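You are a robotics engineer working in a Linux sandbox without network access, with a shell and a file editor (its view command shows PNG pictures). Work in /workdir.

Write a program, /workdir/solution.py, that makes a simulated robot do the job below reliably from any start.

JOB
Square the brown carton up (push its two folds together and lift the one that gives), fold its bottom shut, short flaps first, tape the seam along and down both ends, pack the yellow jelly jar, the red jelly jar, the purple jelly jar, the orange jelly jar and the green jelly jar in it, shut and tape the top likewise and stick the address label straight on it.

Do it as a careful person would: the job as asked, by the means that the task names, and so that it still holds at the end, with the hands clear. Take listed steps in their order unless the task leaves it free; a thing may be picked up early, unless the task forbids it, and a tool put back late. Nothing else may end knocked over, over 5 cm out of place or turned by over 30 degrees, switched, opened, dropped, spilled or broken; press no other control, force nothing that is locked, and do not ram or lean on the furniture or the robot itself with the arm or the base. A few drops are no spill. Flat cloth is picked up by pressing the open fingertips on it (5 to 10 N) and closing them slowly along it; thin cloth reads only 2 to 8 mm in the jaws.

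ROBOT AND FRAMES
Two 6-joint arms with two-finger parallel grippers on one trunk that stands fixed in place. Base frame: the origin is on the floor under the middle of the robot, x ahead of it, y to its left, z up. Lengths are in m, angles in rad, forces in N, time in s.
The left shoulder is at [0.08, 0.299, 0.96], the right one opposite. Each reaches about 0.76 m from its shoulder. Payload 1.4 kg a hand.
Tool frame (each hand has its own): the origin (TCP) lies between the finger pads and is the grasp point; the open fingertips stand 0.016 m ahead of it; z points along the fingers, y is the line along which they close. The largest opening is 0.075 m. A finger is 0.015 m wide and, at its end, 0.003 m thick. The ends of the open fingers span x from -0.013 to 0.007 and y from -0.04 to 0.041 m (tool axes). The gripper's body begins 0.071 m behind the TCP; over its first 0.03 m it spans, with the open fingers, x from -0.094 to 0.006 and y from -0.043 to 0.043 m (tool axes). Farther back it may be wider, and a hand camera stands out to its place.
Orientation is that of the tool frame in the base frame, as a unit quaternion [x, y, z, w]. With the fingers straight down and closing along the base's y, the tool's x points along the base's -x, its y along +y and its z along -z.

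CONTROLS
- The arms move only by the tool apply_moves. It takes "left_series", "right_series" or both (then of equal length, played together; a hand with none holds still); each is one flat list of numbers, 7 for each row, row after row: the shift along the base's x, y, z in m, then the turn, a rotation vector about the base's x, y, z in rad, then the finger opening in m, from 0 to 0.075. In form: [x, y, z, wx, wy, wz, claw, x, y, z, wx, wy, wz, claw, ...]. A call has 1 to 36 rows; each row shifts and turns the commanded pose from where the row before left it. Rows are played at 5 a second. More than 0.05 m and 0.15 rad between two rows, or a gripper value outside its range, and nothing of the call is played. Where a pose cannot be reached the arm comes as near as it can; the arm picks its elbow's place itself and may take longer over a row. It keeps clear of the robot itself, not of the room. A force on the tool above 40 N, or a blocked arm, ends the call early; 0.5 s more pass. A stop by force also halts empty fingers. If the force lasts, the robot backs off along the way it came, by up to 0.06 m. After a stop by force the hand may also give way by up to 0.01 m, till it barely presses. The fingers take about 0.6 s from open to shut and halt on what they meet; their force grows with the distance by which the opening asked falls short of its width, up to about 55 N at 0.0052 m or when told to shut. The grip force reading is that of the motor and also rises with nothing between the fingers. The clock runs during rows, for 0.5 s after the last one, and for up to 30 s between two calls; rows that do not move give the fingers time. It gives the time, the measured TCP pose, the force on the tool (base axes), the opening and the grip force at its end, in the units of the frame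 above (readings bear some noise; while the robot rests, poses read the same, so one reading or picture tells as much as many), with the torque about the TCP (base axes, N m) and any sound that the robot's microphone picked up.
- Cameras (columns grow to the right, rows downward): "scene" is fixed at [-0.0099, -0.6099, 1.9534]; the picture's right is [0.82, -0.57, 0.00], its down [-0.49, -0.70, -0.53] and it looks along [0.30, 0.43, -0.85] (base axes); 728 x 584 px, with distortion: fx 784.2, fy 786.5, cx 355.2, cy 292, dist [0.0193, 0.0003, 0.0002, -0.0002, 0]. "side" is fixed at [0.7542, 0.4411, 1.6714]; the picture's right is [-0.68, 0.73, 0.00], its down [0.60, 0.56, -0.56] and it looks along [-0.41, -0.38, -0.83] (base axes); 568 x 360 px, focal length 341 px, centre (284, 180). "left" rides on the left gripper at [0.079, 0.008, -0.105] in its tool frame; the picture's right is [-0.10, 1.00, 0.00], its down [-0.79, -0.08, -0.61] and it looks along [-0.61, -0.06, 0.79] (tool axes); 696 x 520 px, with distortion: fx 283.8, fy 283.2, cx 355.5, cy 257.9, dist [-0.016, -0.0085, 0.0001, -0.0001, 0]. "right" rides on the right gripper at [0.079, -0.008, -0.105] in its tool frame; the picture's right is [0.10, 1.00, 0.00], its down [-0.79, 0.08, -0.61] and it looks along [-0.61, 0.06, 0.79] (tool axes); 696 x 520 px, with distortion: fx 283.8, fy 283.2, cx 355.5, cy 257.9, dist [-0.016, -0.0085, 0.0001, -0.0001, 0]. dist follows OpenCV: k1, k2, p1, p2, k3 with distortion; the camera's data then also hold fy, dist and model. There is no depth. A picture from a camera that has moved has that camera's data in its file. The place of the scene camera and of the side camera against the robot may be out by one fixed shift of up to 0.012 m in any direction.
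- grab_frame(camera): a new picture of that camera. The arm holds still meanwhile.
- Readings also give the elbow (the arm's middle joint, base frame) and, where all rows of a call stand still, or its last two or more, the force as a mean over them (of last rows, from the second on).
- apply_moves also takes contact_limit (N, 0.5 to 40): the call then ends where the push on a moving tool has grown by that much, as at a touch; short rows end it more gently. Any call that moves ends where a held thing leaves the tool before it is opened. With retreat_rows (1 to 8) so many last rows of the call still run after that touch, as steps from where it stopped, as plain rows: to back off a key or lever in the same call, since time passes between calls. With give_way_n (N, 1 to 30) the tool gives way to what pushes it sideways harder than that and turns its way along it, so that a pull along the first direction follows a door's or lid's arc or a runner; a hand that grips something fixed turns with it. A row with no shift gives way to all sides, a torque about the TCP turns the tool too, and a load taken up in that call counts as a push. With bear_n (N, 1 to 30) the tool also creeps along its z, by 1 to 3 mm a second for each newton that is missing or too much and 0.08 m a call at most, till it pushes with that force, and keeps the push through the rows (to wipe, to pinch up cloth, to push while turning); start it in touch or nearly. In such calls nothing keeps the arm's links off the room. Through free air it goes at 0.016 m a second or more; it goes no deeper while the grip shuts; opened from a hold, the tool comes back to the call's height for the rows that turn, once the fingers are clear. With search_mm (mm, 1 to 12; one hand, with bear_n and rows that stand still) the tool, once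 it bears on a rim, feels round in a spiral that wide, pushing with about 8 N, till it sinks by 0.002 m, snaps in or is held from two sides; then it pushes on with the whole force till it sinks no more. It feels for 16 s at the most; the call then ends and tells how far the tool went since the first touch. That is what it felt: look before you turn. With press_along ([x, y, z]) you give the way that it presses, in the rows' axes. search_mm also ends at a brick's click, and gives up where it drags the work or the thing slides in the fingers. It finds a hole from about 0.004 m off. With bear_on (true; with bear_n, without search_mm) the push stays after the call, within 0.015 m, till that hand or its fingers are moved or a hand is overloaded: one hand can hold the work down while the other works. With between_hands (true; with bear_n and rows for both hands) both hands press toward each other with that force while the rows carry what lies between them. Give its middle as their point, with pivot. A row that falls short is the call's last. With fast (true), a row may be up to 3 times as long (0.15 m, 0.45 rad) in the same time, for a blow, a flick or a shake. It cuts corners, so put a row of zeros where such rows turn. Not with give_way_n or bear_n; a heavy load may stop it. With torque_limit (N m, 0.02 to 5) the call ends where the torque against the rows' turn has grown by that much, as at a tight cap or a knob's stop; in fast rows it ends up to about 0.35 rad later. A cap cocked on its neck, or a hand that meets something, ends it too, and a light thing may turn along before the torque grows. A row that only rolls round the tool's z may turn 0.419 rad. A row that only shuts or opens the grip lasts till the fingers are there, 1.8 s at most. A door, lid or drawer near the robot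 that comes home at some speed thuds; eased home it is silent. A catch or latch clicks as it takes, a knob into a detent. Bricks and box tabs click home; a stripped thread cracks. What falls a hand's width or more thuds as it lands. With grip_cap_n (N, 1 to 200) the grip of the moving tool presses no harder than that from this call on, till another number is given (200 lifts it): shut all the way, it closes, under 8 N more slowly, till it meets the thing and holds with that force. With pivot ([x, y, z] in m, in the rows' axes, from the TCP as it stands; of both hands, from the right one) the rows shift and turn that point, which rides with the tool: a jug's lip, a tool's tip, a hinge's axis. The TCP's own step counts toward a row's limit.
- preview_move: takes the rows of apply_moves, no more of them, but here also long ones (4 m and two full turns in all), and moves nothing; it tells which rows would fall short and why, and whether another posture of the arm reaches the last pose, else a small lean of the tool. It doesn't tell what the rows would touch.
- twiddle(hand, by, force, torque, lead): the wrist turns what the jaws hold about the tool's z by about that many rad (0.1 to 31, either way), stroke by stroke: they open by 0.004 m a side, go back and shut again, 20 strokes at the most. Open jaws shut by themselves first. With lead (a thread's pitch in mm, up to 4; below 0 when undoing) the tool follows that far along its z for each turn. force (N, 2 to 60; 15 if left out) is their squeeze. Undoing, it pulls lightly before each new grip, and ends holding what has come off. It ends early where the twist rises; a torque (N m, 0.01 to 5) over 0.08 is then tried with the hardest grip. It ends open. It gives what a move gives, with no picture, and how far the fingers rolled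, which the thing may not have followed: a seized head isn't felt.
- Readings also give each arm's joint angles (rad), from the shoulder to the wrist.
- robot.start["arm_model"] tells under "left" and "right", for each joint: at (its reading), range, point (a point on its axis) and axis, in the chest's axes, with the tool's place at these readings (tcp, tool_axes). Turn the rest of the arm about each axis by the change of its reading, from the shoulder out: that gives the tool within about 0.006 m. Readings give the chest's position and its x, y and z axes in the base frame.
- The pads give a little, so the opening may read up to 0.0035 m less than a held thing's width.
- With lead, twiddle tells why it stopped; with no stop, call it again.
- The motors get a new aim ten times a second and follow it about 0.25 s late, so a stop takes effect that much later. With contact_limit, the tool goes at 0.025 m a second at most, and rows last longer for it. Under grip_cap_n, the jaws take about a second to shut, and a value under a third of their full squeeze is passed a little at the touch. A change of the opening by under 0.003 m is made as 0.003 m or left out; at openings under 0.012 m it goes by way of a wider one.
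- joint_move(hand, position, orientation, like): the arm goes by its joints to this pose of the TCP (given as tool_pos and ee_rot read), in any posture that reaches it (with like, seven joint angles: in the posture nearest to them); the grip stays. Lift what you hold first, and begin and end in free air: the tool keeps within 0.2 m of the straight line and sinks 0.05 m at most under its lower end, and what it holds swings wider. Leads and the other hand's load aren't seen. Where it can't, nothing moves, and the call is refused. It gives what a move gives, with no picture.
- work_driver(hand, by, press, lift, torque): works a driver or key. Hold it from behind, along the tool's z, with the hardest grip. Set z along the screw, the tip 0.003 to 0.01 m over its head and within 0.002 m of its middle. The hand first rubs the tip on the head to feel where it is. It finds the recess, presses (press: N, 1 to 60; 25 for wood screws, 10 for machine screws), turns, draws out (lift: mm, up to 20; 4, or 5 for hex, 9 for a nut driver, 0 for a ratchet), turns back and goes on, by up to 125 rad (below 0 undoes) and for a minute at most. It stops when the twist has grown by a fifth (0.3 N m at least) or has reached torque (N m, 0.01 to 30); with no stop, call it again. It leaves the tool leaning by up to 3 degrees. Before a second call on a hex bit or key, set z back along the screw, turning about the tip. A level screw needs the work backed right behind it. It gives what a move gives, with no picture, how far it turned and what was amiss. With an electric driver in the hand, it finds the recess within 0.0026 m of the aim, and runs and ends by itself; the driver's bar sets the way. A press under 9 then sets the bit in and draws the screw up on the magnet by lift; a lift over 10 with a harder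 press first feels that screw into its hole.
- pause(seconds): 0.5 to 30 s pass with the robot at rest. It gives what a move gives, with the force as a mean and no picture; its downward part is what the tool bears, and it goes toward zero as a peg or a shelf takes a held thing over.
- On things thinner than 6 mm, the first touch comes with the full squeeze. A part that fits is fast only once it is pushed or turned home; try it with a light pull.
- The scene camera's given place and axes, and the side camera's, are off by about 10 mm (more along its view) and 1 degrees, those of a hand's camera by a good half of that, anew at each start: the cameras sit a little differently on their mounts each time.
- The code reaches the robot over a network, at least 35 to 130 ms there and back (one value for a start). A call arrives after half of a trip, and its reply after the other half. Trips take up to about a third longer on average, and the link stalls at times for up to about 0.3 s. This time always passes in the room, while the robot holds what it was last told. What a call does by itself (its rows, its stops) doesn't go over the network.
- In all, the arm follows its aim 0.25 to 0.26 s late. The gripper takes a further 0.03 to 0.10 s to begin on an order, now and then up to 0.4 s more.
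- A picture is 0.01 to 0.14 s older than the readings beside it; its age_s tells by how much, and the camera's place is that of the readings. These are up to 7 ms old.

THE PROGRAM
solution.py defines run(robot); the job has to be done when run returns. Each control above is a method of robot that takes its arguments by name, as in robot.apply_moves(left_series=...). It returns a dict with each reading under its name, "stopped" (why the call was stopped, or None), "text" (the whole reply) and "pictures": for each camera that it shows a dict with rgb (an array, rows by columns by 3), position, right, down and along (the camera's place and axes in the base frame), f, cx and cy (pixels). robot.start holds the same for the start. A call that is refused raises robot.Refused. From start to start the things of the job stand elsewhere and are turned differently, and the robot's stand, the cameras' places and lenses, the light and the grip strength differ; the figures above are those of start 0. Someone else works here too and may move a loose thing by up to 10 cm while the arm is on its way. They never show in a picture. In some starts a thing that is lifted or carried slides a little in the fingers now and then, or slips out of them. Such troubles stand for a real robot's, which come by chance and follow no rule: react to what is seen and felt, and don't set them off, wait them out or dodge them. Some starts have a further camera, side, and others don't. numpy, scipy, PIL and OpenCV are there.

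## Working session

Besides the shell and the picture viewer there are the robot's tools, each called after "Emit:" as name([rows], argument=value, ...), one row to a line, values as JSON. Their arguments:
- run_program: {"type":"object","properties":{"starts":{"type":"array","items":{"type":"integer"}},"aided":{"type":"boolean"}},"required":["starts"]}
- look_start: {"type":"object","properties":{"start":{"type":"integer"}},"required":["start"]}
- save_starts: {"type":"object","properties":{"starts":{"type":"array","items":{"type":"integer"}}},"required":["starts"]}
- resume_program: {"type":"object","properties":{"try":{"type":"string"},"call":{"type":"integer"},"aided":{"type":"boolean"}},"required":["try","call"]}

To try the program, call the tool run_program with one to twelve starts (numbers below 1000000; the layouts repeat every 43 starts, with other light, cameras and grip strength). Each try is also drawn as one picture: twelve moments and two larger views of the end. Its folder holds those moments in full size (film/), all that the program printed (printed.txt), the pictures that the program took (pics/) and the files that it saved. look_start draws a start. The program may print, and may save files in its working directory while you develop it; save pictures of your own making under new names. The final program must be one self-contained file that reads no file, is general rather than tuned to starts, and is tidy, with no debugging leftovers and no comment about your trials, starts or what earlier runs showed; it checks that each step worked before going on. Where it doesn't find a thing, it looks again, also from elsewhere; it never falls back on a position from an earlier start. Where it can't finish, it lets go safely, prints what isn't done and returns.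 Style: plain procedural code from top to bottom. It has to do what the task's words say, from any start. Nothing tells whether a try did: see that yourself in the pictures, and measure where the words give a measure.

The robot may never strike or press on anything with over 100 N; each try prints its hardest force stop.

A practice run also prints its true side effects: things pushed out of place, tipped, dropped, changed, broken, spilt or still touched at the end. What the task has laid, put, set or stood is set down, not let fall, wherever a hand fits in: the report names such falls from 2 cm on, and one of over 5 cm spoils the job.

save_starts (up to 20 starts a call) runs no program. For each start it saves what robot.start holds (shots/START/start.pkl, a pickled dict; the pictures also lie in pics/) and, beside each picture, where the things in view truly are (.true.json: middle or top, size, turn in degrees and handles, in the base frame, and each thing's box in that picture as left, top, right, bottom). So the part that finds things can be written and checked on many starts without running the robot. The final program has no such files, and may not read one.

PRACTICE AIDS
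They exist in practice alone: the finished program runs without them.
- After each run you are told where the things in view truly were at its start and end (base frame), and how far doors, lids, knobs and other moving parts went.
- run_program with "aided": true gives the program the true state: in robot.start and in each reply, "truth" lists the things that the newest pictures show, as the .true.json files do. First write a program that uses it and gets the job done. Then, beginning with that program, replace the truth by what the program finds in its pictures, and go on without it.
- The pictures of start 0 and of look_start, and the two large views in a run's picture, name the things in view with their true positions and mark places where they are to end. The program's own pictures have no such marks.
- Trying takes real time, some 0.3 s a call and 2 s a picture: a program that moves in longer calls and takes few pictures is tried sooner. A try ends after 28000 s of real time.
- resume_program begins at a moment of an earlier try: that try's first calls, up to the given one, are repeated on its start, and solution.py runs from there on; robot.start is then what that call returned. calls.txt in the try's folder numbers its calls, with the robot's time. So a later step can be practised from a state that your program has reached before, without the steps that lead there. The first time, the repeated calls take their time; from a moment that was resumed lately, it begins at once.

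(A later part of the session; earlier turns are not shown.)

```bash
cd /workdir; cat src/l_tape.py
```

```text
# ---------------------------------------------------------------- taping

GUN_GRIPS = {RIGHT: (vec(-0.196, 0.0335, 0.003), pointing(0, 30)), LEFT: (vec(-0.239, 0.0335, 0.005), tool_axes(rot_y(rad(10)) @ EZ, EX))}
HANDOVER_AXES = rot_z(rad(46)) @ rot_y(rad(20)) @ rot_x(rad(89))
HANDOVER = vec(0.32, 0.14, 1.182) - HANDOVER_AXES @ (-0.22, 0.0335, 0), HANDOVER_AXES
ROLLER, LEG, TAPE_FORCE, DROOP = 0.012, 0.042, 5.5, 1.0
TOP, HOLDING_FORCE, STEADYING = CARD + ROLLER, 11, pointing(180, 40)
END, LEAN = {RIGHT: 1.0, LEFT: -1.0}, {RIGHT: 28, LEFT: 23}
# How far the roller sinks as it meets the wall, and creeps inward as it comes down on the seam.
SINK, CREEP = {RIGHT: 0.005, LEFT: 0.0}, {RIGHT: 0.007, LEFT: 0.0}
END_VIEW = {RIGHT: (0.13, 0.01, 0.07, pointing(185, 30)), LEFT: (-0.14, 0.02, 0.06, pointing(60, 35))}


def gun_grip(hand, p, R, claw):
    return p + R @ GUN_GRIPS[hand][0], R @ GUN_GRIPS[hand][1], claw, NO_PUSH


def holds_gun(hand):
    return holds(hand, 0.015, 0.03)


def check_gun(hand):
    if not holds_gun(hand):
        raise Trouble(f"the {hand} hand has no hold of the tape gun")


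def hold_gun(hand, p, R, droop=0.0):
    """The pads turn the handle flush with them; held level, the gun then droops between them."""
    place, axes = where(hand)
    gripped = (place - p) @ R * (1, 0, 1) + HANDLE[0] * EY
    R = turn(np.cross(R[:, 1], axes[:, 1] * np.sign(R[:, 1] @ axes[:, 1]))) @ R @ rot_y(rad(droop))
    hold(hand, GUN, place - R @ gripped, R)


def see_gun(hand):
    """Learns from the last pictures of the two cameras that have it in view how the gun has settled in the hand."""
    def settled(x):
        Q = R @ rot_y(rad(x[0])) @ R.T
        return place + Q @ (p - place) + R @ x[1:], Q @ R

    (p, R), place, S.held[hand] = held_pose(hand), where(hand)[0], balls()
    views = [look(view["hand"], view) for view in S.views if view["hand"] != LEFT]
    fits = [fit_edges(views, lambda x: thing_outline(GUN, *settled(x)), [a, 0, 0, 0], [3, 0.004, 0.002, 0.002]) for a in range(-9, 10, 3)]
    x, score = max(((x, score - 0.0004 * x[0] ** 2) for x, score in fits), key=lambda fit: fit[1])
    note("gun", round(score, 2), x * (1, 1000, 1000, 1000), herr(GUN, p, R), herr(GUN, *settled(x)))
    hold(hand, GUN, *settled(x * (score > 0.4)))


def lay_gun_flat(form):
    """A fingertip pushes the roll of a gun that stands on edge over, so that its hub comes on top."""
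    def push(R):
        return [on(frame(gun.p, gun.R), hub * out + up * EZ, R) for out, up in ((0.05, 0.07), (0.04, 0.034), (-0.04, 0.042))]

    gun, hub = S.things[form], ON_EDGE[form][:, 2]
    options = [(hand, pointing(-90 * hub[1] + a, tilt, roll)) for hand in hands_for(form) for tilt in (30, 15, 45, 0)
               for a in (0, 40, -40, 70, -70) for roll in (0, 90, -90, 180)]
    (hand, R), fit = choose(options, lambda option: min(spare(option[0], push(option[1])[:2], gun.boxes),
                                                        spare(option[0], push(option[1]), thing_boxes(form) + S.box.boxes)), 0.5)
    note("flat", form, hand, fit, gun.p, yaw_of(gun.R))
    if fit < TIGHT:
        raise Trouble("the tape gun stands on edge where it cannot be laid flat")
    travel(hand, push(R)[0])
    move(hand, *push(R)[1:], speed=0.04)
    shift(hand, 0.08 * EZ)
    del S.things[form]
    rest(hand)


def room_by_gun(gun):
    """The least gap between the gun and the places where the carton is worked on."""
    places = [upright(WORKING_PLACES[0]), upright(WORKING_PLACES[0], 50), upright(LABEL_PLACE)]
    return gaps(edge_balls(*places), gun.boxes).min()


def place_for_gun(gun):
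    """Where it lies, or as near to that as leaves the carton its room."""
    def room(spot):
        return min(room_by_gun(spot), gaps(placed(GUN_BALLS, spot.p, spot.R), thing_boxes(GUN)).min() + 0.01)

    changes = sorted(((right, a) for right in np.arange(0, 0.101, 0.02) for a in (0, 10, 20)), key=lambda c: c[0] + 0.0015 * c[1])
    spots = [thing(GUN, gun.p + gun.R @ (ROLL - rot_z(rad(a)) @ ROLL) - right * EY, gun.R @ rot_z(rad(a))) for right, a in changes]
    return gun if room_by_gun(gun) > 0.01 else choose(spots, room, 0.02)[0]


def take_gun():
    goal = approach(RIGHT, GUN, lambda gun: gun_grip(RIGHT, gun.p, gun.R, 0.055), 0.06)
    gun = S.things[GUN]
    move(RIGHT, backed(goal, 0.04), goal, speed=0.06)
    settle(RIGHT)
    close(RIGHT)
    check_gun(RIGHT)
    hold_gun(RIGHT, gun.p, gun.R, DROOP)
    S.gun_place = S.gun_place or place_for_gun(gun)
    move(RIGHT, bring(RIGHT, gun.p + 0.02 * EZ, gun.R), bring(RIGHT, gun.p + 0.09 * EZ, gun.R), speed=0.1)
    check_gun(RIGHT)


def put_gun_back():
    """From whichever hand holds it, or from where it has fallen."""
    if S.grip[LEFT]:
        hand_over(LEFT)
        rest(LEFT)
    elif S.gun_place and not S.grip[RIGHT] and S.attempt < 5:
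        take_gun()
    if not S.grip[RIGHT]:
        return
    p, R = S.gun_place.p, S.gun_place.R
    hold_gun(RIGHT, *held_pose(RIGHT), 2 * DROOP)
    travel(RIGHT, bring(RIGHT, p + 0.07 * EZ, R))
    set_down(RIGHT, p, R, 0.05)
    S.gun_place = None
    move(RIGHT, backed(S.aim[RIGHT], 0.07), speed=0.1)


def clear_gun_away():
    if GUN not in S.things or room_by_gun(S.things[GUN]) < 0.005 and S.attempt < 5:
        take_gun()
        put_gun_back()
        rest(RIGHT)


def hand_over(giver):
    taker, (p, R) = OTHER[giver], HANDOVER
    travel(giver, bring(giver, p - 0.015 * EZ, R))
    move(giver, bring(giver, p, R))
    check_gun(giver)
    travel(taker, backed(gun_grip(taker, p, R, 0.06), 0.07))
    move(taker, gun_grip(taker, *held_pose(giver), 0.06), speed=0.08)
    settle(taker)
    close(taker)
    check_gun(taker)
    hold_gun(taker, *held_pose(giver))
    unhold(giver)
    let_go = pose(giver, claw=0.06)
    move_both({taker: [S.aim[taker]] * 6 + [pose(taker, S.aim[taker][0] + 0.012 * EZ)],
               giver: [S.aim[giver]] * 2 + [let_go] * 3 + [backed(let_go, 0.08)]}, speed=0.1)
    check_gun(taker)


def gun_on_seam(hand, along, z, w=0.0, lean=0):
    """The roller on the seam, at this distance from the middle toward the hand's end; the handle leans back by lean more than usual."""
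    out, a = END[hand] * EX, rad(LEAN[hand] + lean)
    ahead = -(out * np.sin(a) + EZ * np.cos(a))
    axes = np.column_stack([ahead, np.cross(np.cross(out, EZ), ahead), np.cross(out, EZ)])
    return S.box.middle + S.box.axes @ (along * out + (0, w, z)), S.box.axes @ axes


def roller(hand, along, z, w=0.0, push=(0, 0), lean=0):
    return bring(hand, *gun_on_seam(hand, along, z, w, lean), S.box.axes @ (push[0] * END[hand], 0, push[1]))


def roll(hand, *path, speed=0.04):
    """Rolls while the other hand keeps the carton from sliding."""
    move_both(braced(hand, path), speed)
    check_gun(hand)
    note("roll", ((held_pose(hand)[0] - S.box.middle) @ S.box.axes * 1000).round(), herr(GUN, *held_pose(hand)), terr(S.box), S.reply.get("heard", ""))


def tape_end_wall(hand, higher):
    """Lays tape up the end wall; tells the roller's place across the seam at which tape was heard coming off, or None."""
    wall, foot = HALF_LENGTH + CARD + ROLLER, SINK[hand] - LEG
    for w in (0, -0.007, 0.007):
        move(hand, roller(hand, wall + 0.012, foot, w), speed=0.06)
        settle(hand, within=0.001, most=4)
        S.heard = ""
        roll(hand, roller(hand, wall - 0.006, foot, w), speed=0.03)
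        roll(hand, *[roller(hand, wall, z, w, (-TAPE_FORCE, 0)) for z in (foot, foot + 0.012)], speed=0.02)
        if "rip" in S.heard:
            S.heard, brim = "", SINK[hand] + higher
            roll(hand, *[roller(hand, wall, brim - z, w, (-f, 0)) for z, f in ((0.014, TAPE_FORCE), (0.006, 3), (0.003, 0))], speed=0.025)
            return w
        roll(hand, roller(hand, wall + 0.012, foot + 0.012, w))
    return None


def run_along(hand, w, *places):
    """Presses tape on the seam up to each of the places, steering against the roller's drift."""
    for along in places:
        p, R = S.aim[hand][:2]
        drift = np.clip((held_pose(hand)[0] - p - R @ S.grip[hand].p) @ S.box.axes[:, 1], -0.015, 0.015)
        roll(hand, roller(hand, along, TOP - 0.003, w - 0.7 * drift, (0, -TAPE_FORCE), 3), speed=0.03)


def lay_strip(hand, stop, closer, make_way=None):
    """Up the end wall, over the edge and along the seam to stop, where lifting the gun back cuts the tape; tells if it was laid in one piece.

    The tape tears if the roller skips too much round the edge, so it can be told to press closer to it.
    """
    w = tape_end_wall(hand, closer)
    if w is None:
        return False
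    roll(hand, *[roller(hand, *place, w) for place in ((0.128, 0.012), (0.116, 0.029), (0.094, 0.029))], speed=0.05)
    settle(hand, most=3)
    roll(hand, roller(hand, 0.094 + CREEP[hand] + closer, TOP - 0.008, w), speed=0.05)
    run_along(hand, w / 2, 0.094, 0.076)
    if make_way:
        make_way()
    torn, S.heard = "snap" in S.heard, ""
    run_along(hand, w / 2, *np.linspace(0.076, stop, 4)[1:])
    laid, torn = "rip" in S.heard, torn or "snap" in S.heard
    S.tape_holds |= laid
    roll(hand, roller(hand, stop, TOP - 0.003, w / 2, (0, -2), 12), roller(hand, stop, TOP + 0.015, w / 2, lean=16), speed=0.03)
    roll(hand, roller(hand, stop + 0.02, 0.06, lean=14), roller(hand, stop + 0.05, 0.12, lean=12), speed=0.08)
    return laid and not torn


def hover(hand):
    travel(hand, roller(hand, 0.16, 0.0))
    move(hand, roller(hand, 0.15, -LEG), speed=0.1)


def steady(u):
    """The right hand's open fingertips, on both sides of the seam, keep the carton in place."""
    move(RIGHT, at(u, 0, 0.014, STEADYING, 0.04), at(u, 0, 0.001, STEADYING, 0.04), speed=0.06)
    push_with(RIGHT, -HOLDING_FORCE * EZ)


def lift_off(hand, by=0.06):
    ease(hand)
    shift(hand, by * EZ, speed=0.08)


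def push_carton(hand, place, inward, R, claw, middle, yaw):
    """The fingertips push the shut carton at a place on a wall, and keep to it on the way to the new pose."""
    def pusher(share, off, up=0.0, press=0):
        base = frame(*blend(start, (middle, rot_z(rad(yaw))), share))
        return on(base, place - (0.004 + off) * inward + up * EZ, R, claw, press * inward)

    start = S.box.middle, S.box.axes
    travel(hand, pusher(0, 0.02, 0.04))
    move(hand, pusher(0, 0.012), pusher(0, 0), *[pusher(share, 0, 0, 2) for share in np.linspace(0.15, 1, 6)], speed=0.04)
    move(hand, pusher(1, 0.015), pusher(1, 0.02, 0.08), speed=0.08)
    expect(x=middle[0], y=middle[1], yaw=yaw)
    rest(hand)
    see_carton(0.012, 6)


def push_back(hand, place, inward, R, slack):
    """Pushes the carton straight toward the working place if it lies more than slack short of it."""
    way = S.box.axes @ inward
    short = (WORKING_PLACES[0][:2] - S.box.middle[:2]) @ way[:2]
    if short > slack and S.box.stance == STANDING and S.box.yaw > -135:
        note("back", hand, short)
        push_carton(hand, place, inward, R, 0.06, S.box.middle + (short - 0.01) * way, S.box.yaw)


def push_away():
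    push_back(LEFT, vec(0, -HALF_WIDTH - CARD, -0.055), EY, pointing(90, 40), 0.025)


def push_to_the_left():
    push_back(RIGHT, vec(HALF_LENGTH + CARD, 0, -0.04), -EX, STEADYING, 0.04)


def make_room():
    """Pushes the carton to the right if the feeder leaves the gun no room at its left end."""
    for _ in range(2):
        if room_for(placed(GUN_NOSE, *gun_on_seam(LEFT, 0.15, -LEG))) < 0.01 and S.box.middle[1] > -0.05:
            note("room")
            rest(RIGHT)
            push_carton(LEFT, vec(-HALF_LENGTH - CARD, -0.055, -0.018), EX, ACROSS_FLAT, 0.0, S.box.middle + (0.005, -0.055, 0), S.box.yaw)


def tape_right_half():
    """The left hand holds the flaps down meanwhile."""
    take_gun()
    for closer in (0, 0.004):
        hover(RIGHT)
        see_carton(0.003, 1)
        see_gun(RIGHT)
        if lay_strip(RIGHT, 0.012, closer):
            return
    raise Trouble("the tape was not laid in one piece")


def tape_left_half():
    """The left hand lays a strip from its end till it overlaps the first one; the right hand keeps the carton in place."""
    def make_way():
        lift_off(RIGHT, 0.014)
        steady(0.088)

    if not S.grip[LEFT]:
        make_room()
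        if not S.grip[RIGHT]:
            take_gun()
        hand_over(RIGHT)
    for closer in (0, 0.003):
        hover(LEFT)
        travel(RIGHT, at(0.025, 0, 0.05, STEADYING, 0.04))
        see_carton(0.005, 2)
        see_gun(LEFT)
        steady(0.025)
        whole = lay_strip(LEFT, -0.048, closer, make_way)
        lift_off(RIGHT)
        if whole:
            return
    raise Trouble("the tape was not laid in one piece")


def look_from(hand, u, w, z, R):
    travel(hand, at(u, w, z, R, WIDE))
    view = look(hand)
    rest(hand)
    return view


def tape_missing(hand):
    """Whether a place on this hand's half of the seam, or on its end wall, has neither more colour nor more gloss than the card beside it."""
    places = [(u, CARD + 0.001) for u in np.arange(0, 0.101, 0.02)] + [(HALF_LENGTH + CARD + 0.002, -z) for z in (0.012, 0.03)]
    slant = 1 / np.tan(rad(S.box.skew))
    points = np.array([[(END[hand] * u + slant * w, w, z) for w in (-0.045, -0.01, 0.01, 0.045)] for u, z in places]) @ S.box.axes.T + S.box.middle
    most = np.full(len(places), np.nan)
    for view in [look_from(hand, *END_VIEW[hand]), *S.views]:
        pixels, shown = project(view, points)
        shown &= ~hidden(points.reshape(-1, 3), view["place"], S.box.boxes).reshape(shown.shape)
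        colours = sample(view["smooth"], pixels) + 1
        vivid, bright = (x[:, 1:3].mean(1) - x[:, ::3].mean(1) for x in (1 - colours.min(2) / colours.max(2), np.log(colours.max(2))))
        clear = shown.all(1) & (np.linalg.norm(pixels[:, 0] - pixels[:, 3], axis=1) > 25)
        most = np.fmax(most, np.where(clear, abs(vivid) + bright.clip(0), np.nan))
    note("tape", hand, (most * 100).round())
    return (most < 0.06).any()
```

```bash
cd /workdir; rm -rf runs/139_start{246,305,320,352,353,367,373,376,377,379}/pics; cat src/a_base.py src/b_motion.py
```

```text
from contextlib import suppress
from types import SimpleNamespace

import cv2
import numpy as np
from scipy import ndimage
from scipy.linalg import block_diag
from scipy.optimize import least_squares
from scipy.sparse import coo_matrix
from scipy.sparse.csgraph import connected_components
from scipy.spatial.distance import cdist
from scipy.spatial.transform import Rotation

LEFT, RIGHT, SCENE = "left", "right", "scene"
HANDS = (LEFT, RIGHT)
SIDE, OTHER = {LEFT: 1.0, RIGHT: -1.0}, {LEFT: RIGHT, RIGHT: LEFT}
EX, EY, EZ = np.eye(3)
rad = np.radians


# ---------------------------------------------------------------- small geometry

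def vec(*values):
    return np.array(values, float)


def unit(v):
    return np.asarray(v, float) / np.linalg.norm(v)


def turn(rotvec):
    return Rotation.from_rotvec(rotvec).as_matrix()


def rotvec(R):
    return Rotation.from_matrix(R).as_rotvec()


def rot_x(a):
    c, s = np.cos(a), np.sin(a)
    return np.array([[1, 0, 0], [0, c, -s], [0, s, c]])


def rot_y(a):
    c, s = np.cos(a), np.sin(a)
    return np.array([[c, 0, s], [0, 1, 0], [-s, 0, c]])


def rot_z(a):
    c, s = np.cos(a), np.sin(a)
    return np.array([[c, -s, 0], [s, c, 0], [0, 0, 1]])


def yaw_of(R):
    return np.degrees(np.arctan2(R[1, 0], R[0, 0]))


def tool_axes(z, x):
    """Tool orientation with the fingers along z and the camera's side toward x."""
    z = unit(z)
    x = unit(np.asarray(x, float) - z * np.dot(x, z))
    return np.column_stack([x, np.cross(z, x), z])


def pointing(yaw=0.0, tilt=0.0, roll=0.0):
    """Fingers down, tilted outward along the heading yaw, then rolled (degrees)."""
    return rot_z(rad(yaw)) @ rot_y(-rad(tilt)) @ np.diag([-1.0, 1.0, -1.0]) @ rot_z(-rad(roll))


# ---------------------------------------------------------------- arm kinematics
# Joints: base yaw, shoulder, elbow, wrist pitch, wrist yaw, roll.

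ARM_BASE = {LEFT: vec(0.06, 0.3, 0.96), RIGHT: vec(0.06, -0.3, 0.96)}
SHOULDER, UPPER_ARM, FOREARM, WRIST = 0.02, 0.264, vec(0.245, 0, 0.06), 0.074
WRIST_TO_TCP = vec(0.044, 0, 0.1663)
TOOL_AT_ZERO = rot_y(np.pi / 2)
JOINT_LOW = vec(-2.5, -1.536, 0.035, -1.536, -1.536, -2.059)
JOINT_HIGH = vec(2.5, 2.059, 3.054, 1.536, 1.536, 2.059)
BACKLASH = rad([0.135, 0, 0, 0, 0.03, 0.035])
STIFFNESS, LEVERS = vec(80, 80, 80, 10, 10, 10), vec(0.6, 0.6, 0.55, 0.26, 0.19, 0.08)
FLEX = rad([0.03, 0.03, 0.025, 0.25, 0.65, 0.3])
MOST_GIVE, STRETCHED = 0.095, 0.54
WIDE, TIP, NO_PUSH, NO_LOAD = 0.075, vec(0, 0, 0.016), np.zeros(6), (0.0, np.zeros(3))


def links(hand, q):
    """Shoulder, elbow and wrist with the axes of the links that follow them, then the tool's pose."""
    A = rot_z(q[0])
    shoulder, upper = ARM_BASE[hand] + A[:, 0] * SHOULDER, A @ rot_y(q[1])
    elbow, fore = shoulder + upper[:, 2] * UPPER_ARM, upper @ rot_y(q[2] - np.pi / 2)
    wrist, last = elbow + fore @ FOREARM, fore @ rot_y(q[3])
    R = last @ rot_z(q[4]) @ rot_x(q[5]) @ TOOL_AT_ZERO
    return (shoulder, upper), (elbow, fore), (wrist, last), (wrist + last[:, 0] * WRIST + R @ WRIST_TO_TCP, R)


def forward(hand, q):
    return links(hand, q)[3]


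def inverse(hand, p, R):
    """Joint angles for a pose, and by how much the arm could still stretch."""
    w = p - R @ WRIST_TO_TCP - ARM_BASE[hand]
    yaw = np.arctan2(w[1], w[0])
    M = rot_z(-yaw) @ R @ TOOL_AT_ZERO.T
    side = np.arcsin(np.clip(M[1, 0], -1, 1))
    pitch = (np.arctan2(-M[2, 0], M[0, 0]) + np.pi / 2) % (2 * np.pi) - np.pi / 2
    N = (rot_y(pitch) @ rot_z(side)).T @ M
    out = np.hypot(w[0], w[1]) - WRIST * np.cos(pitch) - SHOULDER
    up = w[2] + WRIST * np.sin(pitch)
    a, b, d = UPPER_ARM, np.linalg.norm(FOREARM), np.hypot(out, up)
    shoulder = np.pi / 2 - np.arctan2(up, out) - np.arccos(np.clip((a * a + d * d - b * b) / (2 * a * d), -1, 1))
    elbow = np.arccos(np.clip((d * d - a * a - b * b) / (2 * a * b), -1, 1)) + np.arctan2(FOREARM[2], FOREARM[0])
    q = vec(yaw, shoulder, elbow, pitch - shoulder - elbow + np.pi / 2, side, np.arctan2(N[2, 1], N[1, 1]))
    return q, a + b - d


def joint_readings(hand, reply):
    j, s = reply[hand + "_joint angles"], SIDE[hand]
    return vec(-s * j[0], j[1], j[3], j[4], s * (j[5] - np.pi / 2), -s * j[6])


def sag(q):
    """How far the links hang behind their motors under the arm's own weight."""
    forearm = q[1] + q[2] - np.pi / 2
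    pitch = forearm + q[3]
    on_yaw = -0.48 * np.sin(pitch) * np.sin(q[4])
    on_pitch = np.cos(pitch) * (1.14 + 0.48 * np.cos(q[4]))
    on_elbow = on_pitch + 20.3 * (rot_y(forearm) @ FOREARM)[0]
    on_shoulder = on_elbow + 8.5 * np.sin(q[1])
    return rad([0, 0.3 + 0.03 * on_shoulder, 0.15 + 0.025 * on_elbow, 0.25 * on_pitch + 0.15 * np.tanh(on_pitch / 0.03),
                0.65 * on_yaw + 0.06 * np.tanh(on_yaw / 0.03), 0])


# ---------------------------------------------------------------- cameras

def lens(picture):
    K = np.array([[picture["f"], 0, picture["cx"]], [0, picture.get("fy", picture["f"]), picture["cy"]], [0, 0, 1]])
    return K, np.array(picture.get("dist", np.zeros(5)), float)


def camera_axes(picture):
    return Rotation.from_matrix(np.column_stack([picture["right"], picture["down"], picture["along"]])).as_matrix()


def normalised(picture, pixels):
    K, dist = lens(picture)
    xy = cv2.undistortPoints(np.asarray(pixels, float).reshape(-1, 1, 2), K, dist).reshape(-1, 2)
    return np.column_stack([xy, np.ones(len(xy))])


def features(picture):
    grey = cv2.createCLAHE(2.0, (6, 6)).apply(cv2.cvtColor(picture["rgb"], cv2.COLOR_RGB2GRAY))
    mask = np.full(grey.shape, 255, np.uint8)
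    fingers = np.array([[-105, -55], [-55, -55], [-60, 100], [50, 100], [45, -55], [95, -55],
                        [235, 110], [205, 400], [-235, 400], [-255, 110]])
    cv2.fillPoly(mask, [(fingers * picture["f"] / 284 + [picture["cx"], picture["cy"]]).astype(np.int32)], 0)
    points, descriptors = cv2.SIFT_create(1800, contrastThreshold=0.02).detectAndCompute(grey, mask)
    if len(points) < 10:
        return np.zeros((0, 3)), np.zeros((0, 128), np.float32)
    return normalised(picture, [k.pt for k in points]), np.sqrt(descriptors / descriptors.sum(1, keepdims=True))


def matches(a, b):
    """Index pairs of the features that two pictures share and that fit one rigid motion."""
    if min(len(a[0]), len(b[0])) < 10:
        return []
    likeness = a[1] @ b[1].T
    rows, best = np.arange(len(likeness)), likeness.argmax(1)
    mutual = likeness.argmax(0)[best] == rows
    first = likeness[rows, best].copy()
    likeness[rows, best] = 0
    keep = np.flatnonzero(mutual & (1 - first < 0.6 * (1 - likeness.max(1))))
    if len(keep) < 15:
        return []
    _, fits = cv2.findEssentialMat(a[0][keep, :2], b[0][best[keep], :2], np.eye(3), cv2.RANSAC, 0.999, 0.003, 400)
    if fits is None or fits.sum() < 12:
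        return []
    return [(k, best[k]) for k in keep[fits[:, 0] > 0]]


def tracks(views):
    """For each feature seen in several views: its ray in each view, and which views show it."""
    found = [features(v) for v in views]
    first = np.cumsum([0] + [len(f[0]) for f in found])
    links = np.array([(first[i] + a, first[j] + b) for i in range(len(views)) for j in range(i)
                      for a, b in matches(found[i], found[j])], int).reshape(-1, 2)
    count, track = connected_components(coo_matrix((np.ones(len(links)), links.T), (first[-1], first[-1])), False)
    view = np.repeat(np.arange(len(views)), np.diff(first))
    rays, seen = np.ones((count, len(views), 3)), np.zeros((count, len(views)), int)
    rays[track, view] = np.vstack([f[0] for f in found])
    np.add.at(seen, (track, view), 1)
    keep = (seen.max(1) == 1) & (seen.sum(1) >= 2)
    return rays[keep], seen[keep] > 0


def hand_camera_pose(view, errors):
    """True place and axes of a hand's camera, given that arm's twelve errors."""
    q = view["joints"]
    p, R = forward(view["hand"], q + sag(q) + view["slack"] + errors[:6])
    return p + R @ (view["mount"][0] + errors[6:9]), R @ turn(errors[9:12]) @ view["mount"][1]


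def solve_errors(views):
    """Bundle adjustment: the joint offsets and camera mounts under which all shared features line up."""
    n = len(views)
    rays, seen = tracks(views)
    spread = np.r_[np.tile(np.r_[rad([2, 0.2, 0.2, 4, 4, 3]), [0.004] * 3, rad([0.5] * 3)], 2),
                   np.tile([0.0003] * 3 + [0.001] * 3, n)]

    def poses(x):
        out = [hand_camera_pose(v, x[:12] if v["hand"] == LEFT else x[12:24]) for v in views]
        own = x[24:].reshape(n, 6)
        return np.array([c for c, _ in out]) + own[:, :3], turn(own[:, 3:]) @ np.array([A for _, A in out])

    x = np.zeros(len(spread))
    for step, scale in enumerate(np.repeat([20, 8, 3, 1.5, 1.0, 0.7, 0.7], 4)):
        place, axes = poses(x)
        if step <= 16 and step % 4 == 0:
            d = np.einsum("nij,pnj->pni", axes, rays / np.linalg.norm(rays, axis=2, keepdims=True))
            across = (np.eye(3) - d[..., None] * d[..., None, :]) * seen[..., None, None]
            points = np.linalg.solve(across.sum(1) + 1e-9 * np.eye(3), (across @ place[..., None]).sum(1))[..., 0]
        offset = points[:, None] - place
        local = np.einsum("nji,pnj->pni", axes, offset)
        depth = np.maximum(local[..., 2:], 0.05)
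        miss = 284 * (local[..., :2] / depth - rays[..., :2])
        size = np.linalg.norm(miss, axis=2)
        ahead = ~(seen & (local[..., 2] < 0.08)).any(1, keepdims=True)
        w = seen * ahead / np.hypot(scale, size)
        by_point = 284 * (w[..., None] / depth)[..., None] * (
            axes.transpose(0, 2, 1)[:, :2] - (local[..., :2] / depth)[..., None] * axes[:, None, :, 2])
        by_pose = np.concatenate([-by_point, np.cross(by_point, offset[:, :, None])], 3)
        miss *= w[..., None]
        slack = np.linalg.inv(np.einsum("pnki,pnkj->pij", by_point, by_point) + 0.25 * np.eye(3))
        shared = np.einsum("pnki,pnkj->pnij", by_pose, by_point).reshape(len(rays), 6 * n, 3)
        pull = np.einsum("pnki,pnk->pi", by_point, miss)
        H = block_diag(*np.einsum("pnki,pnkj->nij", by_pose, by_pose)) - np.tensordot(shared @ slack, shared, ([0, 2], [0, 2]))
        g = np.einsum("pnki,pnk->ni", by_pose, miss).ravel() - np.einsum("pai,pi->a", shared @ slack, pull)
        chain = np.eye(6 * n, len(x), 24)
        for k in range(24):
            p, A = poses(x + 1e-5 * (np.arange(len(x)) == k))
            chain[:, k] = np.column_stack([p - place, rotvec(A @ axes.transpose(0, 2, 1))]).ravel() / 1e-5
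        H = chain.T @ H @ chain + np.diag(spread ** -2)
        dx = -np.linalg.solve(H, chain.T @ g + x / spread ** 2)
        x += dx
        points -= np.einsum("pij,pj->pi", slack, pull + np.einsum("pai,a->pi", shared, chain @ dx))
    return {LEFT: x[:12], RIGHT: x[12:24]}


# ---------------------------------------------------------------- moving the arms
# Poses are given as they truly are; the arm's errors are taken out on the way to the robot.

S = SimpleNamespace()


class Trouble(Exception):
    """A step did not work."""


def begin(robot):
    S.robot, S.reply, S.box, S.things = robot, robot.start, None, {}
    S.errors = {LEFT: np.zeros(12), RIGHT: np.zeros(12), SCENE: np.zeros(6)}
    S.joints = {h: joint_readings(h, S.reply) for h in HANDS}
    S.slack = {h: np.zeros(6) for h in HANDS}
    S.trim = {h: np.zeros(6) for h in HANDS}
    S.load = {h: NO_LOAD for h in HANDS}
    S.held = {h: balls() for h in HANDS}
    S.grip = {h: None for h in HANDS}
    S.adrift, S.swaying, S.heard, S.taken_from = set(), False, "", {}
    S.packed, S.untaped, S.tape_holds = {h: [] for h in HANDS}, set(HANDS), False
    S.bent, S.straddle, S.label_on, S.gun_place, S.attempt = np.zeros(4), STRADDLE, False, None, 0
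    S.aim = {h: (None, None, WIDE, NO_PUSH) for h in HANDS}
    S.command = {h: read_pose(h) for h in HANDS}
    S.aim = {h: (*where(h), min(opening(h), WIDE), NO_PUSH) for h in HANDS}


def call(name, **arguments):
    if name == "grab_frame" and S.swaying:
        call("pause", seconds=0.5)
    try:
        reply = getattr(S.robot, name)(**arguments)
    except S.robot.Refused as refusal:
        raise Trouble(f"the robot refused a call ({refusal})")
    S.swaying = name in ("apply_moves", "joint_move")
    S.heard += str(reply.get("heard", ""))
    S.reply = {**S.reply, **reply} if name == "grab_frame" else reply
    for h in HANDS:
        q = joint_readings(h, S.reply)
        S.slack[h] = np.clip(S.slack[h] - (q - S.joints[h]), -BACKLASH, BACKLASH)
        S.joints[h] = q
    return reply


def read_pose(hand):
    return np.array(S.reply[hand + "_tool_pos"]), Rotation.from_quat(S.reply[hand + "_ee_rot"]).as_matrix()


def where(hand):
    q = S.joints[hand]
    return forward(hand, q + sag(q) + S.slack[hand] + S.errors[hand][:6] - FLEX * torques(hand, q, S.aim[hand][3]))


def opening(hand):
    return S.reply[hand + "_opening"]


def holds(hand, least, most):
    return least < opening(hand) < most and S.reply[hand + "_gripper_force"] > 10


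def holds_flap(hand):
    return holds(hand, 0.001, 0.007)


def busy(hand):
    return S.grip[hand] or S.aim[hand][3].any() or holds_flap(hand)


def force(hand):
    return np.array(S.reply.get(hand + "_mean force", S.reply[hand + "_ft_force"]))


def motor_angles(hand, p, R):
    q, stretch = inverse(hand, p, R)
    return q - sag(q) - S.errors[hand][:6], stretch


def limits(hand, margin=0.0):
    """The motors' least and greatest angles; a joint that lies beyond its reading meets its stop early."""
    offset = 1.4 * S.errors[hand][:6]
    return JOINT_LOW + margin - np.minimum(offset, 0), JOINT_HIGH - margin - np.maximum(offset, 0)


def reserve(hand, p, R):
    """Least distance of any joint from its limit at this pose; below zero it is out of reach."""
    (q, stretch), (low, high) = motor_angles(hand, p, R), limits(hand)
    return min((q - low).min(), (high - q).min(), 8 * stretch)


def reachable(hand, waypoint):
    """The waypoint, turned about the fingertips or the held thing as far as the joints' limits need it."""
    p, R, *rest = waypoint
    if reserve(hand, p, R) > 0.03:
        return waypoint
    spot = S.grip[hand].p if S.grip[hand] else TIP
    low, high = limits(hand, 0.04)
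    low[2] = STRETCHED

    def reached(q):
        return forward(hand, q + sag(q) + S.errors[hand][:6])

    def shortfall(q):
        place, axes = reached(q)
        return np.r_[place - p + (axes - R) @ spot, 0.01 * rotvec(axes @ R.T)]

    best = least_squares(shortfall, np.clip(motor_angles(hand, p, R)[0], low, high), bounds=(low, high))
    if np.linalg.norm(best.fun) > 0.012:
        raise Trouble(f"a place is out of the {hand} arm's reach")
    return *reached(best.x), *rest


def jacobian(hand, q):
    """Motion of the fingertips and turn of the hand per joint."""
    p, R = forward(hand, q)
    moved = [forward(hand, q + 1e-5 * d) for d in np.eye(6)]
    return np.column_stack([np.r_[p1 - p + (R1 - R) @ TIP, rotvec(R1 @ R.T)] for p1, R1 in moved]) / 1e-5


def torques(hand, q, push):
    """What the joints exert to push with the fingertips and to bear the hand's load."""
    weight, middle = S.load[hand]
    lever = forward(hand, q)[1] @ (middle - TIP)
    return jacobian(hand, q).T @ (push + weight * np.r_[EZ, np.cross(lever, EZ)])


def command_for(hand, p, R, push):
    """The pose to command so that the soft arm rests at p, R while it exerts push."""
    q = motor_angles(hand, p, R)[0]
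    if push.any() or S.load[hand][0]:
        give = torques(hand, q, push) * (1 / STIFFNESS + FLEX)
        q = q + give / max(1, np.linalg.norm(jacobian(hand, q)[:3] @ give) / MOST_GIVE)
    return forward(hand, np.clip(q + S.trim[hand], JOINT_LOW, JOINT_HIGH))


def pose(hand, p=None, R=None, claw=None, push=None):
    """A waypoint; what is left out stays as the hand is aimed now."""
    if push is not None and len(push) == 3:
        push = np.r_[push, 0, 0, 0]
    return tuple(old if new is None else new for old, new in zip(S.aim[hand], (p, R, claw, push)))


def blend(a, b, share):
    return a[0] + share * (b[0] - a[0]), turn(share * rotvec(b[1] @ a[1].T)) @ a[1]


def between(a, b, share):
    return *blend(a, b, share), b[2], a[3] + share * (b[3] - a[3])


def rows_along(paths, speed):
    """Rows for hands that pass their waypoints together, at speed m/s."""
    rows, last = {h: [] for h in paths}, {h: S.aim[h] for h in paths}
    for k in range(max(map(len, paths.values()))):
        goal = {h: reachable(h, path[min(k, len(path) - 1)]) for h, path in paths.items()}
        count = max(max(np.linalg.norm(goal[h][0] - last[h][0]) / (speed / 5), np.linalg.norm(goal[h][3] - last[h][3]) / 3,
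                        np.linalg.norm(rotvec(goal[h][1] @ last[h][1].T)) / min(0.13, 0.05 + speed / 2)) for h in paths)
        count = max(1, int(np.ceil(count - 1e-6)))
        for h in paths:
            rows[h] += [between(last[h], goal[h], (i + 1) / count) for i in range(count)]
        last = goal
    return rows


def aim_here(hand):
    """Aims the hand where it is, and gives the command that keeps it there."""
    S.trim[hand], S.aim[hand] = np.zeros(6), (*where(hand), S.aim[hand][2], NO_PUSH)
    return command_for(hand, *S.aim[hand][:2], NO_PUSH)


def command_anew(hand, p, R):
    """In free air: makes this the robot's commanded pose, whatever that was; tells if it could."""
    with suppress(Trouble):
        call("joint_move", hand=hand, position=p.tolist(), orientation=Rotation.from_matrix(R).as_quat().tolist())
        S.command[hand] = p, R
        return True
    return False


def only_sagged(stopped, last_row):
    """After a move the robot may take the sag under a carried thing for a blocked arm, and let it sink; then it is lifted again."""
    for hand in HANDS:
        if S.grip[hand] and f"row {last_row} ({hand} hand): the arm was blocked;" in stopped and off_aim(hand) < 0.08:
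            note("sagged", hand, off_aim(hand))
            S.adrift.add(OTHER[hand])
            S.command[OTHER[hand]] = read_pose(OTHER[hand])
            return command_anew(hand, *S.command[hand])
    return False


def play(rows):
    for first in range(0, len(next(iter(rows.values()))), 36):
        series, commands = {}, {}
        for h in rows:
            commands[h], numbers = [S.command[h]], []
            for p, R, claw, push in rows[h][first:first + 36]:
                (p0, R0), (p1, R1) = commands[h][-1], command_for(h, p, R, push)
                share = 1 / max(1, np.linalg.norm(p1 - p0) / 0.049, np.linalg.norm(rotvec(R1 @ R0.T)) / 0.148)
                shift, spin = share * (p1 - p0), share * rotvec(R1 @ R0.T)
                commands[h].append((p0 + shift, turn(spin) @ R0))
                numbers += [*shift, *spin, np.clip(claw, 0, WIDE)]
            series[h + "_series"] = [float(v) for v in numbers]
        stopped = call("apply_moves", **series)["stopped"]
        for h in rows:
            S.command[h], S.aim[h] = commands[h][-1], rows[h][:first + 36][-1]
            if any(key.startswith(h + " hand out of reach") for key in S.reply):
                S.adrift.add(h)
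                stopped = stopped or (off_aim(h) > 0.025 and "out of reach")
        if stopped and not only_sagged(stopped, len(numbers) // 7):
            for h in HANDS:
                S.adrift.add(h)
                S.command[h] = aim_here(h)
            raise Trouble(f"a move was stopped ({stopped})")


def move_both(paths, speed=0.2):
    play(rows_along(paths, speed))


def together(*steps, speed):
    move_both({h: [step[h] for step in steps] for h in HANDS}, speed)


def move(hand, *path, speed=0.2):
    move_both({hand: path}, speed)


def push_with(hand, push):
    move(hand, pose(hand, push=push))


def shift(hand, by, claw=None, speed=0.2):
    move(hand, pose(hand, S.aim[hand][0] + by, claw=claw), speed=speed)


def miss(hand, in_depth=False):
    """By how much the fingertips and the hand's turn fall short of their aim; along its push only if in_depth."""
    (p, R), (goal, axes, _, push) = where(hand), S.aim[hand]
    short = goal - p + (axes - R) @ TIP
    if push[:3].any() and not in_depth:
        short -= unit(push[:3]) * (short @ unit(push[:3]))
    return np.r_[short, rotvec(axes @ R.T)]


def off_aim(hand, in_depth=False):
    return np.linalg.norm(miss(hand, in_depth) * (1, 1, 1, 0.1, 0.1, 0.1))


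def settle(*hands, within=0.0015, most=6, in_depth=False):
    """Nudges the motors, with up to most newtons, until friction and load no longer keep the hands off their aims."""
    for _ in range(5):
        off = [h for h in hands if off_aim(h, in_depth) > within]
        if not off:
            return
        for h in off:
            J = jacobian(h, S.joints[h])
            trim = S.trim[h] + 0.8 * np.linalg.solve(J.T @ J + 1e-5 * np.eye(6), J.T @ miss(h, in_depth))
            S.trim[h] = trim / max(1, np.max(abs(trim * STIFFNESS) / (most * LEVERS)))
        move_both({h: [S.aim[h]] * 2 for h in off})


def ease(*hands):
    """The hands stay, but push no more."""
    for hand in hands:
        S.trim[hand] = np.zeros(6)
    move_both({h: [pose(h, push=NO_PUSH)] * 2 for h in hands})


def look(camera, picture=None):
    """A picture with what is needed to place it."""
    view = dict(picture or call("grab_frame", camera=camera)["pictures"][camera], hand=camera)
    view["smooth"] = cv2.GaussianBlur(view["rgb"].astype(np.float32), (0, 0), 0.7)
    view["arms"] = np.vstack([pose_balls(h, (*where(h), opening(h))) for h in HANDS if h != camera])
    if camera in HANDS:
        q = S.joints[camera]
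        p, R = forward(camera, q)
        view.update(joints=q, slack=S.slack[camera] - FLEX * torques(camera, q, S.aim[camera][3]), claw=opening(camera),
                    mount=(R.T @ (view["position"] - p), R.T @ camera_axes(view)))
    return place_view(view)


def place_view(view):
    errors = S.errors[view["hand"]]
    if view["hand"] in HANDS:
        view["place"], view["axes"] = hand_camera_pose(view, errors)
    else:
        view["place"], view["axes"] = view["position"] + errors[:3], turn(errors[3:]) @ camera_axes(view)
    view["free"] = free_pixels(view)
    return view


# x, y, z of the left hand, its tilt outward, its lean and its roll; the right hand mirrors them.
SURVEY = [(0.29, 0.42, 1.00, -8, 0, -35), (0.29, 0.44, 0.95, 25, -15, 10), (0.43, 0.34, 1.04, 30, -15, -50),
          (0.35, 0.24, 0.95, 35, -35, -90), (0.39, 0.15, 0.97, 10, -30, -70), (0.47, 0.20, 1.02, 27, -5, 80),
          (0.37, 0.27, 0.93, 25, -10, 70), (0.24, 0.23, 0.95, 50, 25, 80), (0.30, 0.22, 1.02, 5, 10, 0)]


def survey_pose(hand, x, y, z, tilt, lean, roll):
    s = SIDE[hand]
    R = rot_z(np.arctan2(s * (y - 0.3), x - 0.06)) @ rot_y(-rad(tilt)) @ rot_x(rad(s * lean)) @ pointing() @ rot_z(rad(s * roll))
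    return vec(x, s * y, z), R, WIDE, NO_PUSH


def calibrate():
    """Looks over the table from many sides and learns the arms' errors from the pictures."""
    views = [look(h, S.robot.start["pictures"][h]) for h in HANDS]
    for entry in SURVEY:
        move_both({h: [survey_pose(h, *entry)] * 2 for h in HANDS})
        views += [look(h) for h in HANDS]
    S.errors.update(solve_errors(views))
    S.aim = {h: (*where(h), WIDE, NO_PUSH) for h in HANDS}
    return [place_view(v) for v in views]
```

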